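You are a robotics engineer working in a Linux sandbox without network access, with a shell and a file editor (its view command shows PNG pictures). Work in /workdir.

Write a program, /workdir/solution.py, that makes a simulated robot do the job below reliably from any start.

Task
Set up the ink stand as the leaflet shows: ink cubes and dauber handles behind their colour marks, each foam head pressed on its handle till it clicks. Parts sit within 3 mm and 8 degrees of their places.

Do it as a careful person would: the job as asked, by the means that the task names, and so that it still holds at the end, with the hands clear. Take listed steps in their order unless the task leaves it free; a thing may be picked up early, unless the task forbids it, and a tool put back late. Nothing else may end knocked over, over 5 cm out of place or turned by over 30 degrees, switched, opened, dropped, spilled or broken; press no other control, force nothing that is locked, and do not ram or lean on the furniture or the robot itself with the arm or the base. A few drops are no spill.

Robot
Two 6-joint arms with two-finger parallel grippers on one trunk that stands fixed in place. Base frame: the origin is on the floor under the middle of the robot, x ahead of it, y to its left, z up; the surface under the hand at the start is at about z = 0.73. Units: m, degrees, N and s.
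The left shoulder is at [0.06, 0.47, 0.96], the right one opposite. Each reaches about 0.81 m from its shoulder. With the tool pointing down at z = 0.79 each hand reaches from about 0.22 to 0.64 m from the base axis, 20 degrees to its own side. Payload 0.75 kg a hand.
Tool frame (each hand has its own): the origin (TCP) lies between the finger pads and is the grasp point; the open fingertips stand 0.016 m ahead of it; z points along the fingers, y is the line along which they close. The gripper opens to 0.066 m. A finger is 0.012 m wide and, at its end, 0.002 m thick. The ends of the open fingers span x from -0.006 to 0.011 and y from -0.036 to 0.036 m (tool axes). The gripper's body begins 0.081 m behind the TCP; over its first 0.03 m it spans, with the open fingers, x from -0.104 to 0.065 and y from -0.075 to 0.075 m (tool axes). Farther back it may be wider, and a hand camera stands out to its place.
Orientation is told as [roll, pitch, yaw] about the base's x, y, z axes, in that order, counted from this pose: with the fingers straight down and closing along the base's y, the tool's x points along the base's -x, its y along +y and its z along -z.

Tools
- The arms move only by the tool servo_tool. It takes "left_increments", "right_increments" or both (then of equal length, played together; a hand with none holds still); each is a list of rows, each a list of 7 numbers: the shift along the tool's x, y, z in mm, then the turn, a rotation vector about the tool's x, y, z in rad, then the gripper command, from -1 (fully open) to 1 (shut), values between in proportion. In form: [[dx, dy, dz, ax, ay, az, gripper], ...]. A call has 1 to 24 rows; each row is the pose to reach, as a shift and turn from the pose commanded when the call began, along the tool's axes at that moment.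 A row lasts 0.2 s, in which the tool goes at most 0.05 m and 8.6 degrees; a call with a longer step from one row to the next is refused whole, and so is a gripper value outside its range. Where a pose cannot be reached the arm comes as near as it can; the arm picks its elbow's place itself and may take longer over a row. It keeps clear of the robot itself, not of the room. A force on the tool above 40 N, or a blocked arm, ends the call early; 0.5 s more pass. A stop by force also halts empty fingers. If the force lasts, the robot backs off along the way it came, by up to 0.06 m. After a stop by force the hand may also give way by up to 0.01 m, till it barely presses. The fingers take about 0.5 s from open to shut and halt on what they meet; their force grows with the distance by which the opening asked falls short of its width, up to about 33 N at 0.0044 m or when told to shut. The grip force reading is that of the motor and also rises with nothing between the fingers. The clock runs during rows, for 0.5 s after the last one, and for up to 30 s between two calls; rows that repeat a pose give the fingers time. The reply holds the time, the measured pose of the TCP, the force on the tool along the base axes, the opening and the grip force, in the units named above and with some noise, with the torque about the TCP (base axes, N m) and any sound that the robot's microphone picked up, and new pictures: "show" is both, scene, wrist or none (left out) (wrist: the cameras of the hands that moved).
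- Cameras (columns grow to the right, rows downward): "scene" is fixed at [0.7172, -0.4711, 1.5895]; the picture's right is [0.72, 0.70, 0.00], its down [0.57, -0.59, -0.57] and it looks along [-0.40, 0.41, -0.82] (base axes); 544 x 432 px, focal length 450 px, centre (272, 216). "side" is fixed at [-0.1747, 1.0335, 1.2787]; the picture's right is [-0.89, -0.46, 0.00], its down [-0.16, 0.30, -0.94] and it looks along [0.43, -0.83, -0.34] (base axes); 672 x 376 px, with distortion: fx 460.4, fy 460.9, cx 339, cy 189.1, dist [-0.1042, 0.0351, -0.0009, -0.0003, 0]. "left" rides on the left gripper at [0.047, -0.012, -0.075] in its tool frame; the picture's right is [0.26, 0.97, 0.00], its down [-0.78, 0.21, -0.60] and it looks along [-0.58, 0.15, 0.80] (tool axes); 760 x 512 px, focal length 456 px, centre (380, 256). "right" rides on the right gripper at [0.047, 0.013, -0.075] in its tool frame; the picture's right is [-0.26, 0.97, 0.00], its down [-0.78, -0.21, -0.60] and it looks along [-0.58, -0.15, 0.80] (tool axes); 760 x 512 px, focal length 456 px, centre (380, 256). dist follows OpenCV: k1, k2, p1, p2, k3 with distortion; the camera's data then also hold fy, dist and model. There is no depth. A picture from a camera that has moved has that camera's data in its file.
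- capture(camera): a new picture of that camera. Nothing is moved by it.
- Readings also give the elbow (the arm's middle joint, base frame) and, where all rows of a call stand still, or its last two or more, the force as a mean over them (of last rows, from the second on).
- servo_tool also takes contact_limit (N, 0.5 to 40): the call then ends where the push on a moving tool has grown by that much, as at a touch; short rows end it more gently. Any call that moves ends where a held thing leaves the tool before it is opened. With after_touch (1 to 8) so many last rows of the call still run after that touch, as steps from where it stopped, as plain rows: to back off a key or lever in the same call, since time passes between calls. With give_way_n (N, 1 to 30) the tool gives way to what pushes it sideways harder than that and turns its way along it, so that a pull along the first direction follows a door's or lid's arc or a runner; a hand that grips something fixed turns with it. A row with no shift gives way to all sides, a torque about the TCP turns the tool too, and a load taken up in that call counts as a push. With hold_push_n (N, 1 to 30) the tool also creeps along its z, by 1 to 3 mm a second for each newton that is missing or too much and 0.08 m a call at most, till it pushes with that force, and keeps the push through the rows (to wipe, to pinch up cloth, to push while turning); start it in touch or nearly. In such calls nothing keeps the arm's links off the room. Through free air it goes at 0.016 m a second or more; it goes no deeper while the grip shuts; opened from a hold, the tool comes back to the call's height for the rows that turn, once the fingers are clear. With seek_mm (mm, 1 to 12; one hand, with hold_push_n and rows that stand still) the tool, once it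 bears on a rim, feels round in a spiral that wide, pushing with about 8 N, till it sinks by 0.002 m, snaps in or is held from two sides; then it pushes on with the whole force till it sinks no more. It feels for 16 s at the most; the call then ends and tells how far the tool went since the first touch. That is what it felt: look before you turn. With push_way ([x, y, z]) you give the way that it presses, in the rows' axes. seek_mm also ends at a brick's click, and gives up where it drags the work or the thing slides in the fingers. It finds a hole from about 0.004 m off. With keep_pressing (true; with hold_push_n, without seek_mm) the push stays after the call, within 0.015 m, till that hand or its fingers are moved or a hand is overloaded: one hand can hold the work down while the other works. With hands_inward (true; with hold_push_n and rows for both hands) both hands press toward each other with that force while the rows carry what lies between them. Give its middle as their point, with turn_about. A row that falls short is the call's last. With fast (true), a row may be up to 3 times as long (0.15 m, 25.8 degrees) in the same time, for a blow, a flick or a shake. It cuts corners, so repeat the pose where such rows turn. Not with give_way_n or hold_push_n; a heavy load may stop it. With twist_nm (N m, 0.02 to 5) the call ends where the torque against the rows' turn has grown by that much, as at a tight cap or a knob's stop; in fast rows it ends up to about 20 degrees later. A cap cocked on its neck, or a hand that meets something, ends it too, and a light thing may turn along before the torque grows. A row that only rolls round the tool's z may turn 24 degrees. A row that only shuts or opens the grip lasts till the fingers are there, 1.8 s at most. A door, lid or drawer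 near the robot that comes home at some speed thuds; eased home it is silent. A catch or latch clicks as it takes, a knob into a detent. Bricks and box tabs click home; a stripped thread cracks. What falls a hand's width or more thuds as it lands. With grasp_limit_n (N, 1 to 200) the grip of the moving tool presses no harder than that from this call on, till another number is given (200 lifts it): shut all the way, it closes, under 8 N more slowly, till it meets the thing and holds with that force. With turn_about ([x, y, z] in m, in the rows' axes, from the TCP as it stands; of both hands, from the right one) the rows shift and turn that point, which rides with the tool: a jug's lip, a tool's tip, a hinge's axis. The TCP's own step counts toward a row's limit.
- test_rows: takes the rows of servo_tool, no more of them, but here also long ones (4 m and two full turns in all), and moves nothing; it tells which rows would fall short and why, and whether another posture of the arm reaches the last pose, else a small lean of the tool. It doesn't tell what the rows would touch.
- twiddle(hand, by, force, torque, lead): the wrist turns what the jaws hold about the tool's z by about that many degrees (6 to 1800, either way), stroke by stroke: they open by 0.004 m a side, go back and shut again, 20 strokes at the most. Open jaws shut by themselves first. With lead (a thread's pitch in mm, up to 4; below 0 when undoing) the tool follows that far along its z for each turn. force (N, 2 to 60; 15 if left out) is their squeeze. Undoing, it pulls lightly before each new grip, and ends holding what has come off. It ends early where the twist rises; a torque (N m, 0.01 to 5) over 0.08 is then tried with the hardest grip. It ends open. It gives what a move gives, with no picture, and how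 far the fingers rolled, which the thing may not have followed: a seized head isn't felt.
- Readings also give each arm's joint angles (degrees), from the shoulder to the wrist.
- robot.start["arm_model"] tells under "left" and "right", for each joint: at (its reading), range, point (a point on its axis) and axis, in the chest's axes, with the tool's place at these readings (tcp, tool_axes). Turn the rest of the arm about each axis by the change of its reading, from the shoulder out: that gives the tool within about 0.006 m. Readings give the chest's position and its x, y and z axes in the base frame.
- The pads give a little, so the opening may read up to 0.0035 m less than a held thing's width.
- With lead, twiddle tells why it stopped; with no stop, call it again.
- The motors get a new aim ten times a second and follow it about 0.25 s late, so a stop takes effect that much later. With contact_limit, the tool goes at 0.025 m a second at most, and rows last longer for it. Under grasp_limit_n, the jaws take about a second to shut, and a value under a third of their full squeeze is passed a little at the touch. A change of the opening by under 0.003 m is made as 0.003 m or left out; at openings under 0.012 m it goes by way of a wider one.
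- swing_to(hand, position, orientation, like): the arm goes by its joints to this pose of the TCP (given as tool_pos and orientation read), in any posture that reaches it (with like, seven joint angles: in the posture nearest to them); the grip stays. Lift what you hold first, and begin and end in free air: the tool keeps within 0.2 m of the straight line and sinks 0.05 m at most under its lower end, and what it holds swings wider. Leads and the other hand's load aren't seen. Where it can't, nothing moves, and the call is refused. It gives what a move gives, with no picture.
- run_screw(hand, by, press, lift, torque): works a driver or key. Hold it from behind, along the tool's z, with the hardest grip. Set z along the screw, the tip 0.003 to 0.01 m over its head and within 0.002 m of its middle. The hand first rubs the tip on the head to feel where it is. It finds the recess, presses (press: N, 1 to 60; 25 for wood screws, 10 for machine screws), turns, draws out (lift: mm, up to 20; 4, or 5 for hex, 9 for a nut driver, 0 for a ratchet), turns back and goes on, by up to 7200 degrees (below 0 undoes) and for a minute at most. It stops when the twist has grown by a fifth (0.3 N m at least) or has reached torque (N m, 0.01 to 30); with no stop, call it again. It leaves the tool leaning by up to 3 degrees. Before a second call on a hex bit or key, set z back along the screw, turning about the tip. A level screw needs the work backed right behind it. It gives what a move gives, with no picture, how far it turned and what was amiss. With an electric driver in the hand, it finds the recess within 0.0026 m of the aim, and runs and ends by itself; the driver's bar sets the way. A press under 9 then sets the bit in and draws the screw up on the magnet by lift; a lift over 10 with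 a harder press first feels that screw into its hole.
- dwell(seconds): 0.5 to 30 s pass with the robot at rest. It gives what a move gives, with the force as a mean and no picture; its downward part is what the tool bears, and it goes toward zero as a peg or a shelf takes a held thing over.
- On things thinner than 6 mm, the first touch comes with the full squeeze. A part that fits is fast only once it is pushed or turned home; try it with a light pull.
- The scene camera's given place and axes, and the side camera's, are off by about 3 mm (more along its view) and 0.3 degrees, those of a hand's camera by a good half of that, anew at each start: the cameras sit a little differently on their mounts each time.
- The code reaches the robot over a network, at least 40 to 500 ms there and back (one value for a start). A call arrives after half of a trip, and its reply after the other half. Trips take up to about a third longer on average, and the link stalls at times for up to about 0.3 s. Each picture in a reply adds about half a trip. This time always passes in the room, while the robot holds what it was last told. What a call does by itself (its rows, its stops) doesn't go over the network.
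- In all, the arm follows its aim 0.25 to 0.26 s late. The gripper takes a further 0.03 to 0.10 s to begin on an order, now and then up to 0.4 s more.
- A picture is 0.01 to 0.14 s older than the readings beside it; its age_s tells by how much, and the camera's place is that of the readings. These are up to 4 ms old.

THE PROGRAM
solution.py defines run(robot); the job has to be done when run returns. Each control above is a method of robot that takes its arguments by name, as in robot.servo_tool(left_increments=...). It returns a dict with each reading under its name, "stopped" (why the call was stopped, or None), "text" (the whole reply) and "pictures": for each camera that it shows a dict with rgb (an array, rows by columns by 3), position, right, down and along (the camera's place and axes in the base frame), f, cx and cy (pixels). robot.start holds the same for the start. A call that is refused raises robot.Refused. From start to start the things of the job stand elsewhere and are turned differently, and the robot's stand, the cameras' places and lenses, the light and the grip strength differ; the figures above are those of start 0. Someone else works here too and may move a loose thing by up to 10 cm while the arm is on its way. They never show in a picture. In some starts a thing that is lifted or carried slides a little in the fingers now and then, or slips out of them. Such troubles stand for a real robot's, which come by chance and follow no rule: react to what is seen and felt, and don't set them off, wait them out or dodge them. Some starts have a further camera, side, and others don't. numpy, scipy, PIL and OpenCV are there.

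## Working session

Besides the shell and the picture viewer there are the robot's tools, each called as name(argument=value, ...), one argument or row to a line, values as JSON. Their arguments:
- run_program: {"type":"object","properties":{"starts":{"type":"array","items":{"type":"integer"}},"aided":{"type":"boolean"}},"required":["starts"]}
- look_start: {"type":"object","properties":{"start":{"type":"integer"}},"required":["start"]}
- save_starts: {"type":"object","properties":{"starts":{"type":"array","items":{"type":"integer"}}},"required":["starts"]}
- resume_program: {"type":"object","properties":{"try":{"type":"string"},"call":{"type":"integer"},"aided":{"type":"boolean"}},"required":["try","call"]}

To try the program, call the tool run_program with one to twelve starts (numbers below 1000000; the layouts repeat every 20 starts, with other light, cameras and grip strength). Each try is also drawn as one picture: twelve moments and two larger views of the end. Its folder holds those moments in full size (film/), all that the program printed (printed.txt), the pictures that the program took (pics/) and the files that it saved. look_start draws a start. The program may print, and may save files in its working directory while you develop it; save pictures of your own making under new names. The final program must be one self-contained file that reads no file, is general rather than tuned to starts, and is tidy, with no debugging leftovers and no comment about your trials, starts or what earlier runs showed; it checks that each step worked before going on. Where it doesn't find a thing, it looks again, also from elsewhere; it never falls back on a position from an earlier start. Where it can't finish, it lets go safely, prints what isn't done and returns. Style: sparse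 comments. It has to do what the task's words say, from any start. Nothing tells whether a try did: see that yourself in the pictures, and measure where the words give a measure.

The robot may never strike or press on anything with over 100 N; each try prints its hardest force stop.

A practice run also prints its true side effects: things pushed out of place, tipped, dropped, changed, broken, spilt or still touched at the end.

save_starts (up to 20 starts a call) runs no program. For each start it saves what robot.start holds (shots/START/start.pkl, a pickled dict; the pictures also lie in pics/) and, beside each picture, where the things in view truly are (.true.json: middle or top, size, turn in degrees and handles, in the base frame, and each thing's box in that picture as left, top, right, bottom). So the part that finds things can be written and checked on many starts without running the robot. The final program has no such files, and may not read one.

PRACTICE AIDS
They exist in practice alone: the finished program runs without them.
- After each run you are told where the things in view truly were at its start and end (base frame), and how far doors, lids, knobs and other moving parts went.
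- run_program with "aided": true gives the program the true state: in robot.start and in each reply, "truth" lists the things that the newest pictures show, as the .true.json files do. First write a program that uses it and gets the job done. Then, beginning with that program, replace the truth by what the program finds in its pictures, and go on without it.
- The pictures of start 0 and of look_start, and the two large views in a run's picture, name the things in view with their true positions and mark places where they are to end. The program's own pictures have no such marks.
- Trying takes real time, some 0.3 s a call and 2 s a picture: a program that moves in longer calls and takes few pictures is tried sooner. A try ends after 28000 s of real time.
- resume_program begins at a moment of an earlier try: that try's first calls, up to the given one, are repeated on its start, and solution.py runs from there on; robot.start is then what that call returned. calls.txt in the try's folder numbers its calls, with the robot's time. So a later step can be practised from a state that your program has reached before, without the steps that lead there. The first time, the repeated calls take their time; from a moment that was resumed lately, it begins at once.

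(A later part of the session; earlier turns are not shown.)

```bash
cd /workdir; ls runs; cat runs/*_start6/printed.txt | head -130
```

```text
002_start3
003_start0
004_start6
004_start8
right cmd [ 0.3 -0.4  1. ] [0. 0. 0.] got [0.2992, -0.3982, 1.0029] [-0.1, 0.9, 0.3] F [8.6, 3.5, 4.6] w 0.0659 0.1 t 2.8 None
left cmd [0.4401 0.0555 0.8649] [-9.7 19.7 21.3] got [0.4369, 0.0581, 0.8632] [-8.5, 19.9, 21.2] F [-17.2, 14.3, 0.6] w 0.0659 0.0 t 5.5 None
left cmd [0.4335 0.1843 0.9252] [  8.7  19.9 -69.7] got [0.4333, 0.1857, 0.917] [7.8, 21.6, -70.0] F [16.4, -14.4, -1.1] w 0.0659 0.1 t 9.7 None
left cmd [0.3659 0.0984 0.8634] [-7.5 11.9 -5.3] got [0.3642, 0.1014, 0.8552] [-6.1, 13.2, -5.3] F [13.9, -13.8, -2.8] w 0.0659 0.1 t 13.1 None
left cmd [0.4515 0.0889 0.8762] [  4.4   3.9 -39. ] got [0.4503, 0.0915, 0.8784] [4.5, 4.8, -38.9] F [-15.6, 16.5, -1.5] w 0.0659 0.1 t 15.5 None
left cmd [0.4069 0.2291 0.9721] [ -2.8   6.4 -37.8] got [0.4072, 0.2273, 0.97] [-2.8, 7.7, -37.8] F [13.3, -9.0, 0.5] w 0.0659 0.1 t 17.8 None
left cmd [0.4307 0.0746 0.907 ] [  7.8 -12.5  -7.7] got [0.4276, 0.072, 0.9069] [8.4, -11.6, -8.2] F [-12.3, 15.4, -1.6] w 0.0659 0.1 t 20.2 None
left cmd [0.3185 0.2131 0.9545] [ -5.2  23.2 -64.1] got [0.3188, 0.2082, 0.9503] [-5.7, 24.4, -64.6] F [10.8, -11.0, -1.4] w 0.0659 0.1 t 23.4 None
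left cmd [0.3739 0.0221 0.914 ] [  5.9 -12.3 -64.8] got [0.3723, 0.0266, 0.9148] [5.8, -10.9, -64.8] F [-7.9, 14.0, 0.0] w 0.0659 0.2 t 26.0 None
left cmd [0.389  0.0356 0.8709] [ 1.6 -8.6 -2.8] got [0.3853, 0.0371, 0.8723] [2.5, -8.0, -3.6] F [-5.6, 8.4, 1.4] w 0.0659 0.1 t 29.0 None
left cmd [0.3439 0.2438 0.9038] [-7.9  9.6 22.7] got [0.3445, 0.2429, 0.9024] [-7.0, 10.0, 22.9] F [10.0, -7.8, -3.6] w 0.0659 0.0 t 31.7 None
left cmd [0.3969 0.2473 0.92  ] [-1.5  9.1 29.5] got [0.3931, 0.2467, 0.9216] [-0.9, 9.4, 29.0] F [-10.4, 5.9, -1.5] w 0.0659 0.1 t 33.3 None
left cmd [0.3912 0.1857 0.9453] [  8.6 -18.7   2.9] got [0.3876, 0.1872, 0.941] [10.0, -17.6, 2.3] F [-1.6, 3.2, -2.4] w 0.0659 0.1 t 35.7 None
left cmd [0.504  0.251  0.8618] [ 7.3 29.  25.7] got [0.5025, 0.2517, 0.8635] [7.9, 29.2, 25.7] F [-22.4, 8.3, 0.2] w 0.0659 0.1 t 38.5 None
left cmd [0.3327 0.2523 0.9668] [  6.4   1.4 -46.8] got [0.3322, 0.2528, 0.9669] [6.3, 2.6, -46.5] F [10.1, -8.6, 0.0] w 0.0659 0.0 t 42.0 None
left cmd [0.4764 0.2386 0.8919] [ 0.8 -0.6 23.1] got [0.4723, 0.2377, 0.8936] [1.4, -0.2, 22.3] F [-12.5, 6.2, -0.6] w 0.0659 0.0 t 45.4 None
left cmd [0.3089 0.185  0.9337] [ -9.4  14.6 -68.4] got [0.3088, 0.1845, 0.9306] [-10.1, 15.8, -68.5] F [6.4, -7.2, -2.6] w 0.0659 0.1 t 49.4 None
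left cmd [0.3757 0.1005 0.9759] [  1.2 -10.8 -45.8] got [0.3719, 0.1043, 0.9714] [1.2, -8.7, -46.3] F [-4.1, 4.7, -3.8] w 0.0659 0.1 t 51.8 None
left cmd [0.3894 0.2348 0.8652] [ 6.5 -2.2 13. ] got [0.39, 0.2335, 0.8712] [6.6, -1.9, 12.7] F [1.5, -1.0, 4.6] w 0.0659 0.0 t 54.8 None
left cmd [0.3022 0.0822 0.8694] [ 3.1 -9.9  0.3] got [0.3019, 0.0837, 0.8687] [3.8, -9.4, 0.1] F [-6.0, 12.2, 0.3] w 0.0659 0.0 t 57.1 None
left cmd [0.4075 0.2534 0.9531] [ -3.8 -10.2  16.3] got [0.4082, 0.2531, 0.9489] [-2.7, -9.2, 15.9] F [7.7, -6.2, -3.5] w 0.0659 0.1 t 59.9 None
left cmd [0.4939 0.123  0.9013] [  9.9  -7.6 -51.7] got [0.4906, 0.1254, 0.9021] [9.4, -6.8, -51.5] F [-13.1, 12.9, -2.1] w 0.0659 0.0 t 63.1 None
left cmd [0.387  0.2349 0.9274] [  1.6 -14.3 -17.4] got [0.3868, 0.2338, 0.9245] [2.3, -12.8, -18.1] F [9.4, -8.4, -0.6] w 0.0659 0.1 t 65.5 None
time 36.772523164749146
left cmd [0.42 0.15 0.88] [0. 0. 0.] got [0.4191, 0.155, 0.882] [0.8, 0.2, -0.4] F [-10.3, 10.7, -0.6] w 0.0659 0.0 t 67.2 None
0 [41.94 30.22 81.18  0.03 68.62 41.57] [-0.31 -0.38  0.2  -0.12  0.81 -0.37] [-8.1, 8.0, 0.6] [-0.01, -0.19, -0.06]
0 [42.24 30.22 81.18  0.03 68.62 41.57] [-0.04 -0.36  0.17 -0.12  0.82 -0.1 ] [-8.7, 8.0, -0.8] [-0.14, -0.14, 0.02]
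0 [42.54 30.22 81.18  0.03 68.62 41.57] [-0.16 -0.35  0.11 -0.12  0.87 -0.02] [-8.3, 7.9, -0.2] [-0.14, -0.12, -0.03]
0 [42.84 30.22 81.18  0.03 68.62 41.57] [-0.14 -0.36  0.15 -0.12  0.84 -0.  ] [-8.6, 8.0, -0.5] [-0.14, -0.12, 0.05]
0 [42.54 30.22 81.18  0.03 68.62 41.57] [ 0.18 -0.24  0.07 -0.12  0.8  -0.08] [-10.5, 9.8, -0.4] [-0.2, -0.16, 0.0]
0 [42.24 30.22 81.18  0.03 68.62 41.57] [ 0.18 -0.26  0.1  -0.12  0.79 -0.18] [-10.7, 8.7, -0.3] [-0.23, -0.2, 0.0]
0 [41.94 30.22 81.18  0.03 68.62 41.57] [ 0.17 -0.19 -0.07 -0.12  0.88 -0.19] [-5.3, 4.7, 0.1] [-0.11, -0.05, 0.01]
0 [41.64 30.22 81.18  0.03 68.62 41.57] [ 0.14 -0.18 -0.1  -0.12  0.91 -0.12] [-11.5, 8.7, -1.3] [-0.19, -0.18, 0.0]
0 [41.34 30.22 81.18  0.03 68.62 41.57] [ 0.1  -0.17 -0.11 -0.12  0.91 -0.26] [-6.0, 4.9, 0.4] [-0.1, -0.03, 0.0]
0 [41.04 30.22 81.18  0.03 68.62 41.57] [ 0.24 -0.14 -0.16 -0.12  0.93 -0.22] [-5.9, 5.6, -0.4] [-0.09, -0.04, -0.01]
0 [40.74 30.22 81.18  0.03 68.62 41.57] [ 0.22 -0.16 -0.13 -0.12  0.92 -0.24] [-6.3, 5.0, 0.8] [-0.07, -0.04, 0.04]
0 [40.44 30.22 81.18  0.03 68.62 41.57] [ 0.24 -0.15 -0.17 -0.12  0.95 -0.22] [-5.6, 5.4, 0.7] [-0.1, -0.07, 0.01]
0 [40.74 30.22 81.18  0.03 68.62 41.57] [-0.06 -0.12 -0.21 -0.12  0.97 -0.02] [-0.3, 0.5, 2.7] [0.17, 0.25, -0.02]
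0 [41.04 30.22 81.18  0.03 68.62 41.57] [-0.19 -0.11 -0.15 -0.12  0.89 -0.05] [-1.5, 2.4, 1.5] [0.03, 0.06, 0.03]
0 [41.34 30.22 81.18  0.03 68.62 41.57] [-0.13 -0.09 -0.23 -0.12  0.95  0.01] [-1.2, 2.1, 2.1] [0.03, 0.05, 0.03]
0 [41.64 30.22 81.18  0.03 68.62 41.57] [-0.16 -0.1  -0.2  -0.12  0.93 -0.02] [-1.7, 1.9, 1.0] [-0.01, 0.05, 0.01]
1 [41.64 30.52 81.18  0.03 68.62 41.57] [-0.13 -0.17 -0.17 -0.14  0.96 -0.19] [-8.9, 7.4, -0.4] [-0.18, -0.2, 0.05]
1 [41.64 30.82 81.18  0.03 68.62 41.57] [-0.11 -0.28 -0.17 -0.15  0.91 -0.16] [-7.3, 6.3, 2.5] [0.08, 0.1, 0.04]
1 [41.64 31.12 81.18  0.03 68.62 41.57] [-0.17 -0.23 -0.28 -0.1   1.02 -0.24] [-5.5, 5.2, 2.3] [-0.05, -0.01, -0.01]
1 [41.64 31.42 81.18  0.03 68.62 41.57] [-0.11 -0.48 -0.19 -0.17  0.94 -0.15] [-3.1, 2.4, 4.1] [0.01, 0.08, 0.0]
1 [41.64 31.12 81.18  0.03 68.62 41.57] [-0.12 -0.15 -0.22 -0.1   1.02 -0.09] [-0.6, 1.0, 2.0] [0.15, 0.2, -0.02]
1 [41.64 30.82 81.18  0.03 68.62 41.57] [-0.08  0.15 -0.22 -0.18  1.09 -0.03] [-2.3, 2.2, -0.9] [-0.21, -0.22, 0.05]
1 [41.64 30.52 81.18  0.03 68.62 41.57] [-0.1   0.46 -0.23 -0.11  1.16 -0.08] [-1.4, 1.7, -1.2] [-0.1, -0.03, 0.0]
1 [41.64 30.22 81.18  0.03 68.62 41.57] [-0.07  0.76 -0.28 -0.18  1.13 -0.01] [5.0, -4.8, -1.8] [0.09, 0.18, -0.03]
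1 [41.64 29.92 81.18  0.03 68.62 41.57] [-0.11  1.02 -0.32 -0.11  1.3   0.01] [-3.6, 4.4, -5.0] [-0.24, -0.17, 0.02]
1 [41.64 29.62 81.18  0.03 68.62 41.57] [-0.09  1.32 -0.37 -0.18  1.27 -0.13] [3.3, -2.3, -4.0] [0.1, 0.28, 0.06]
1 [41.64 29.32 81.18  0.03 68.62 41.57] [-0.08  1.6  -0.42  0.12  1.35 -0.13] [-0.2, -0.8, -6.6] [-0.11, -0.32, -0.01]
1 [41.64 29.02 81.18  0.03 68.62 41.57] [-0.08  1.56 -0.44  0.08  1.22 -0.11] [4.3, -3.9, -5.1] [-0.12, 0.14, 0.06]
1 [41.64 29.32 81.18  0.03 68.62 41.57] [-0.08  1.22 -0.41  0.1   0.94 -0.12] [8.9, -8.2, -2.8] [0.12, 0.26, 0.07]
1 [41.64 29.62 81.18  0.03 68.62 41.57] [-0.07  0.93 -0.44  0.1   0.97 -0.11] [4.0, -3.3, -3.3] [0.0, 0.12, 0.02]
1 [41.64 29.92 81.18  0.03 68.62 41.57] [-0.04  0.59 -0.41  0.02  1.04 -0.05] [-5.7, 4.6, -2.7] [-0.21, -0.12, 0.01]
1 [41.64 30.22 81.18  0.03 68.62 41.57] [-0.08  0.36 -0.63  0.09  1.27 -0.11] [-7.5, 6.5, -1.8] [-0.18, -0.14, 0.02]
2 [41.64 30.22 81.48  0.03 68.62 41.57] [-0.09  0.3  -1.11  0.08  1.65 -0.13] [-1.7, 1.2, 1.4] [0.14, 0.26, -0.01]
2 [41.64 30.22 81.78  0.03 68.62 41.57] [-0.08  0.31 -1.2   0.09  1.28 -0.11] [4.8, -4.2, 3.2] [0.12, 0.3, -0.02]
2 [41.64 30.22 82.08  0.03 68.62 41.57] [-0.08  0.36 -1.22  0.07  1.24 -0.11] [4.1, -4.0, 1.8] [-0.02, 0.01, -0.02]
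2 [41.64 30.22 82.38  0.03 68.62 41.57] [-0.09  0.33 -0.78  0.11  1.03 -0.14] [5.8, -4.6, 1.8] [0.06, 0.13, -0.03]
2 [41.64 30.22 82.08  0.03 68.62 41.57] [-0.09  0.31 -0.42  0.11  0.99 -0.14] [-2.4, 3.3, -0.7] [-0.2, -0.14, -0.03]
2 [41.64 30.22 81.78  0.03 68.62 41.57] [-0.08  0.31 -0.15  0.11  1.02 -0.13] [-5.6, 5.9, -0.1] [-0.03, 0.04, 0.0]
2 [41.64 30.22 81.48  0.03 68.62 41.57] [-0.06  0.27 -0.27  0.06  1.11 -0.09] [-8.1, 7.8, -1.0] [-0.18, -0.11, 0.02]
2 [41.64 30.22 81.18  0.03 68.62 41.57] [-0.06  0.31 -0.57 -0.    1.46 -0.06] [-5.9, 5.0, 0.4] [-0.02, 0.05, -0.02]
2 [41.64 30.22 80.88  0.03 68.62 41.57] [-0.05  0.33 -0.41  0.03  1.16 -0.06] [-2.6, 1.7, 0.2] [0.1, 0.24, 0.02]
2 [41.64 30.22 80.58  0.03 68.62 41.57] [-0.04  0.36 -0.37  0.03  1.25 -0.05] [-7.9, 7.6, -2.0] [-0.21, -0.16, 0.03]
2 [41.64 30.22 80.28  0.03 68.62 41.57] [-0.05  0.36 -0.35  0.04  1.39 -0.06] [-7.1, 6.7, -1.0] [-0.12, -0.04, 0.05]
2 [41.64 30.22 79.98  0.03 68.62 41.57] [-0.07  0.32 -0.17  0.06  1.27 -0.09] [-7.2, 6.2, -1.4] [0.05, 0.2, 0.06]
2 [41.64 30.22 80.28  0.03 68.62 41.57] [-0.04  0.35 -0.5  -0.    1.05 -0.03] [2.1, -1.8, 0.9] [0.13, 0.28, 0.03]
2 [41.64 30.22 80.58  0.03 68.62 41.57] [-0.04  0.35 -0.79 -0.    1.03 -0.03] [4.2, -3.9, 2.3] [-0.01, 0.06, -0.01]
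2 [41.64 30.22 80.88  0.03 68.62 41.57] [-0.07  0.31 -0.56  0.04  1.05 -0.09] [-0.5, 1.0, -1.2] [-0.18, -0.17, 0.0]
2 [41.64 30.22 81.18  0.03 68.62 41.57] [-0.04  0.34 -0.48  0.03  0.78 -0.06] [6.9, -5.8, 2.6] [0.16, 0.22, 0.01]
3 [41.64 30.22 81.18  0.53 68.62 41.57] [-0.04  0.32 -0.42 -0.16  0.76 -0.07] [3.5, -3.7, 0.0] [-0.01, -0.18, -0.03]
3 [41.64 30.22 81.18  1.03 68.62 41.57] [-0.04  0.36 -0.5  -0.29  0.88 -0.09] [4.1, -2.0, 0.1] [-0.06, -0.2, -0.05]
3 [41.64 30.22 81.18  1.53 68.62 41.57] [-0.04  0.34 -0.45 -0.25  0.82 -0.08] [3.7, -2.5, 0.1] [0.0, -0.19, -0.03]
3 [41.64 30.22 81.18  2.03 68.62 41.57] [-0.03  0.32 -0.41 -0.38  0.88 -0.1 ] [-2.4, 2.9, -0.1] [-0.03, -0.28, -0.05]
3 [41.64 30.22 81.18  1.53 68.62 41.57] [-0.06  0.32 -0.43  0.18  1.12 -0.15] [-7.9, 6.5, -2.4] [-0.22, -0.18, 0.03]
3 [41.64 30.22 81.18  1.03 68.62 41.57] [-0.04  0.35 -0.45  0.23  1.08 -0.18] [1.7, -3.0, 0.1] [0.09, 0.26, 0.08]
3 [41.64 30.22 81.18  0.53 68.62 41.57] [-0.    0.33 -0.43  0.28  0.91 -0.18] [3.6, -2.0, 0.9] [0.1, 0.28, 0.06]
3 [41.64 30.22 81.18  0.03 68.62 41.57] [-0.03  0.36 -0.48  0.31  1.21 -0.14] [-2.7, 1.7, -1.3] [-0.32, -0.12, 0.04]
3 [41.64 30.22 81.18 -0.47 68.62 41.57] [-0.04  0.32 -0.42  0.35  1.15 -0.29] [-2.9, 1.6, 0.5] [0.02, 0.26, 0.08]
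3 [41.64 30.22 81.18 -0.97 68.62 41.57] [-0.05  0.38 -0.49  0.4   1.13 -0.24] [-1.6, 2.1, 1.0] [0.09, 0.3, 0.05]
3 [41.64 30.22 81.18 -1.47 68.62 41.57] [-0.04  0.32 -0.45  0.37  1.06 -0.24] [-2.4, 3.0, -0.7] [0.01, 0.15, 0.1]
3 [41.64 30.22 81.18 -1.97 68.62 41.57] [-0.04  0.39 -0.56  0.19  1.11 -0.09] [-6.4, 5.8, -1.2] [-0.25, -0.09, 0.01]
3 [41.64 30.22 81.18 -1.47 68.62 41.57] [-0.02  0.37 -0.54 -0.16  1.13 -0.03] [-2.0, 2.4, 0.8] [0.25, 0.15, -0.04]
3 [41.64 30.22 81.18 -0.97 68.62 41.57] [-0.09  0.34 -0.55 -0.29  1.41 -0.13] [-8.6, 7.2, -1.9] [-0.08, -0.29, -0.07]
3 [41.64 30.22 81.18 -0.47 68.62 41.57] [-0.05  0.41 -0.64 -0.25  1.25 -0.08] [3.0, -2.8, 1.4] [0.25, 0.13, -0.02]
3 [41.64 30.22 81.18  0.03 68.62 41.57] [-0.02  0.37 -0.58 -0.3   1.4  -0.02] [-6.2, 5.8, -2.1] [0.05, -0.11, -0.06]
4 [41.64 30.22 81.18  0.03 69.12 41.57] [-0.03  0.38 -0.59 -0.07  0.84 -0.01] [1.4, -0.5, -0.7] [-0.16, -0.12, 0.01]
4 [41.64 30.22 81.18  0.03 69.62 41.57] [-0.03  0.31 -0.51 -0.11  0.88 -0.  ] [0.1, -0.5, 0.0] [-0.16, -0.14, 0.0]
4 [41.64 30.22 81.18  0.03 70.12 41.57] [-0.02  0.36 -0.57 -0.07  1.04 -0.02] [-1.2, 1.9, -1.9] [-0.2, -0.21, 0.01]
4 [41.64 30.22 81.18  0.03 70.62 41.57] [-0.01  0.37 -0.56 -0.11  1.09 -0.01] [-1.5, 2.5, -0.1] [-0.2, -0.22, 0.0]
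4 [41.64 30.22 81.18  0.03 70.12 41.57] [-0.04  0.35 -0.53 -0.03  1.51 -0.06] [-3.5, 2.7, -0.2] [0.11, 0.24, 0.0]
4 [41.64 30.22 81.18  0.03 69.62 41.57] [-0.02  0.37 -0.61 -0.06  1.43 -0.02] [-1.6, 2.7, 1.3] [0.15, 0.31, 0.03]
4 [41.64 30.22 81.18  0.03 69.12 41.57] [ 0.01  0.4  -0.64 -0.03  1.36  0.01] [2.8, -1.7, 0.9] [0.13, 0.28, 0.02]
4 [41.64 30.22 81.18  0.03 68.62 41.57] [ 0.01  0.37 -0.53 -0.13  1.08  0.05] [4.9, -5.6, 1.2] [0.13, 0.24, 0.02]
4 [41.64 30.22 81.18  0.03 68.12 41.57] [-0.02  0.35 -0.5  -0.05  1.5  -0.01] [-3.2, 2.0, 1.2] [0.16, 0.27, 0.03]
4 [41.64 30.22 81.18  0.03 67.62 41.57] [-0.02  0.37 -0.55 -0.09  1.39  0.02] [2.6, -2.4, 1.1] [0.14, 0.27, 0.04]
4 [41.64 30.22 81.18  0.03 67.12 41.57] [ 0.    0.37 -0.53 -0.13  1.23  0.05] [2.0, -1.9, 1.1] [0.13, 0.25, 0.02]
4 [41.64 30.22 81.18  0.03 66.62 41.57] [-0.02  0.31 -0.45 -0.08  1.    0.  ] [1.8, -2.5, 0.8] [0.09, 0.26, 0.02]
4 [41.64 30.22 81.18  0.03 67.12 41.57] [ 0.02  0.42 -0.5  -0.12  1.01  0.06] [-1.3, 1.8, -1.2] [-0.2, -0.16, -0.03]
4 [41.64 30.22 81.18  0.03 67.62 41.57] [ 0.02  0.39 -0.2  -0.13  0.52  0.07] [4.9, -4.0, -0.1] [-0.05, 0.0, 0.04]
4 [41.64 30.22 81.18  0.03 68.12 41.57] [ 0.04  0.33 -0.12 -0.11  0.78  0.08] [-2.9, 1.1, -1.4] [-0.19, -0.22, 0.02]
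4 [41.64 30.22 81.18  0.03 68.62 41.57] [ 0.01  0.36 -0.17 -0.12  0.58  0.05] [-2.0, 3.7, -1.2] [-0.21, -0.18, -0.03]
5 [41.64 30.22 81.18  0.03 68.62 42.07] [-0.03  0.36 -0.16 -0.06  0.79 -0.11] [-3.3, 3.2, -2.8] [-0.23, -0.16, 0.01]
5 [41.64 30.22 81.18  0.03 68.62 42.57] [ 0.01  0.38 -0.22 -0.13  0.9  -0.55] [-3.9, 2.4, -2.0] [-0.2, -0.18, 0.02]
5 [41.64 30.22 81.18  0.03 68.62 43.07] [ 0.    0.41 -0.27 -0.12  0.92 -0.16] [3.4, -1.9, 0.0] [0.18, 0.26, 0.03]
5 [41.64 30.22 81.18  0.03 68.62 43.57] [-0.01  0.33 -0.14 -0.1   0.72 -0.28] [2.1, -2.0, -0.3] [0.15, 0.24, 0.02]
5 [41.64 30.22 81.18  0.03 68.62 43.07] [ 0.03  0.37 -0.22 -0.12  1.19 -0.03] [-8.1, 6.7, -2.0] [-0.23, -0.18, 0.05]
5 [41.64 30.22 81.18  0.03 68.62 42.57] [ 0.04  0.39 -0.29 -0.13  1.24  0.27] [-2.6, 2.9, 0.1] [0.01, 0.12, 0.04]
5 [41.64 30.22 81.18  0.03 68.62 42.07] [ 0.01  0.36 -0.26 -0.07  1.17  0.03] [-3.1, 3.1, 0.0] [0.05, 0.12, 0.05]
5 [41.64 30.22 81.18  0.03 68.62 41.57] [ 0.05  0.32 -0.2  -0.14  1.07  0.4 ] [-3.1, 3.2, -0.7] [0.04, 0.14, 0.05]
5 [41.64 30.22 81.18  0.03 68.62 41.07] [ 0.06  0.37 -0.3  -0.16  1.12  0.11] [-1.9, 2.1, -0.3] [0.14, 0.25, 0.05]
5 [41.64 30.22 81.18  0.03 68.62 40.57] [ 0.03  0.34 -0.25 -0.08  0.9   0.35] [3.9, -3.4, 0.9] [0.11, 0.28, 0.06]
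5 [41.64 30.22 81.18  0.03 68.62 40.07] [ 0.05  0.32 -0.2  -0.15  0.65  0.1 ] [3.2, -3.3, 1.1] [0.14, 0.26, 0.05]
5 [41.64 30.22 81.18  0.03 68.62 39.57] [ 0.07  0.36 -0.27 -0.18  0.96  0.43] [-3.3, 3.4, -1.0] [-0.22, -0.18, 0.0]
5 [41.64 30.22 81.18  0.03 68.62 40.07] [ 0.08  0.36 -0.29 -0.17  0.98 -0.06] [3.2, -2.2, 1.1] [0.15, 0.23, 0.0]
5 [41.64 30.22 81.18  0.03 68.62 40.57] [ 0.06  0.37 -0.29 -0.16  0.83 -0.28] [7.8, -6.3, 1.5] [0.17, 0.28, -0.02]
5 [41.64 30.22 81.18  0.03 68.62 41.07] [ 0.04  0.34 -0.24 -0.09  1.02 -0.53] [-2.8, 2.8, -1.0] [-0.22, -0.21, -0.01]
5 [41.64 30.22 81.18  0.03 68.62 41.57] [ 0.07  0.32 -0.2  -0.15  0.93 -0.29] [1.7, -1.1, 0.7] [0.15, 0.24, -0.01]
time 75.98341798782349
left cmd [0.3 0.4 1. ] [0. 0. 0.] got [0.3028, 0.3987, 1.0042] [0.2, 0.3, -0.3] F [9.6, -3.9, 1.0] w 0.0659 0.0 t 155.3 None
right cmd [ 0.4152 -0.0449  0.9778] [  1.4 -24.6  47.3] got [0.413, -0.0493, 0.9735] [1.2, -23.1, 47.3] F [-9.8, -11.4, -2.3] w 0.0659 0.1 t 159.0 None
right cmd [ 0.4271 -0.1886  0.9755] [-8.6  2.5 44.4] got [0.4251, -0.1901, 0.968] [-7.9, 4.4, 44.4] F [-4.4, -4.3, -6.4] w 0.0659 0.0 t 161.2 None
right cmd [ 0.339  -0.1287  0.8675] [  4.5 -20.2   9.5] got [0.3373, -0.1312, 0.8665] [3.6, -19.0, 10.0] F [6.2, 10.0, -2.6] w 0.0659 0.1 t 163.8 None
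right cmd [ 0.3162 -0.0397  0.9643] [  2.7   2.3 -13.6] got [0.3146, -0.042, 0.9638] [2.0, 2.5, -13.2] F [-8.7, -15.2, -4.7] w 0.0659 0.0 t 165.9 None
right cmd [ 0.4482 -0.109   0.9453] [-0.8  2.9 49. ] got [0.4469, -0.1103, 0.9436] [-0.3, 3.9, 49.0] F [-16.3, -14.9, -5.2] w 0.0659 0.2 t 169.1 None
right cmd [ 0.3204 -0.1821  0.8837] [ 6.2  1.9 68.9] got [0.3184, -0.1832, 0.8801] [6.7, 3.3, 68.7] F [9.4, 10.5, -1.3] w 0.0659 0.1 t 171.5 None
right cmd [ 0.3402 -0.2896  0.9561] [-0.4 19.7 30.3] got [0.3387, -0.2894, 0.9506] [-0.2, 21.6, 30.7] F [0.1, 0.5, -7.7] w 0.0659 0.1 t 174.1 None
```

```bash
cd /workdir; cat > dev/g1.py <<'EOF'
import sys; sys.path.insert(0,'dev')
from base import *
import cv2
def rays(pic, uv):
    uv=np.asarray(uv,float)
    return np.c_[(uv[:,0]-pic['cx'])/pic['f'],(uv[:,1]-pic['cy'])/pic['f'],np.ones(len(uv))]
def camR(pic):
    return Rot.from_matrix(np.array([pic['right'],pic['down'],pic['along']]).T).as_matrix()
def rectify(pic,R,c,x0,x1,y0,y1,res=0.0005,z=0.739):
    xs=np.arange(x1,x0,-res); ys=np.arange(y1,y0,-res)
    X,Y=np.meshgrid(xs,ys,indexing='ij')
    P=(np.stack([X,Y,np.full_like(X,z)],-1)-c)@R
    u=P[...,0]/P[...,2]*pic['f']+pic['cx']-0.5; v=P[...,1]/P[...,2]*pic['f']+pic['cy']-0.5
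    return cv2.remap(np.ascontiguousarray(pic['rgb'][:,:,::-1]),u.astype('f4'),v.astype('f4'),cv2.INTER_CUBIC)
if __name__=='__main__':
    s=pickle.load(open('shots/5/start.pkl','rb'))
    p=s['pictures']['scene']
    cv2.imwrite('v/a.png',rectify(p,camR(p),p['position'],0.3,0.68,-0.45,0.42))
    L=pickle.load(open('runs/004_start6/log.pkl','rb'))
    ims=[l['pictures'][l['side']]['rgb'][:,:,::-1] for l in L[1:] if l.get('pictures')]
    print(len(ims))
    cv2.imwrite('v/b.png',np.vstack([np.hstack(ims[k:k+2]) for k in range(0,8,2)]))
EOF
python3 dev/g1.py
```

```text
44
```

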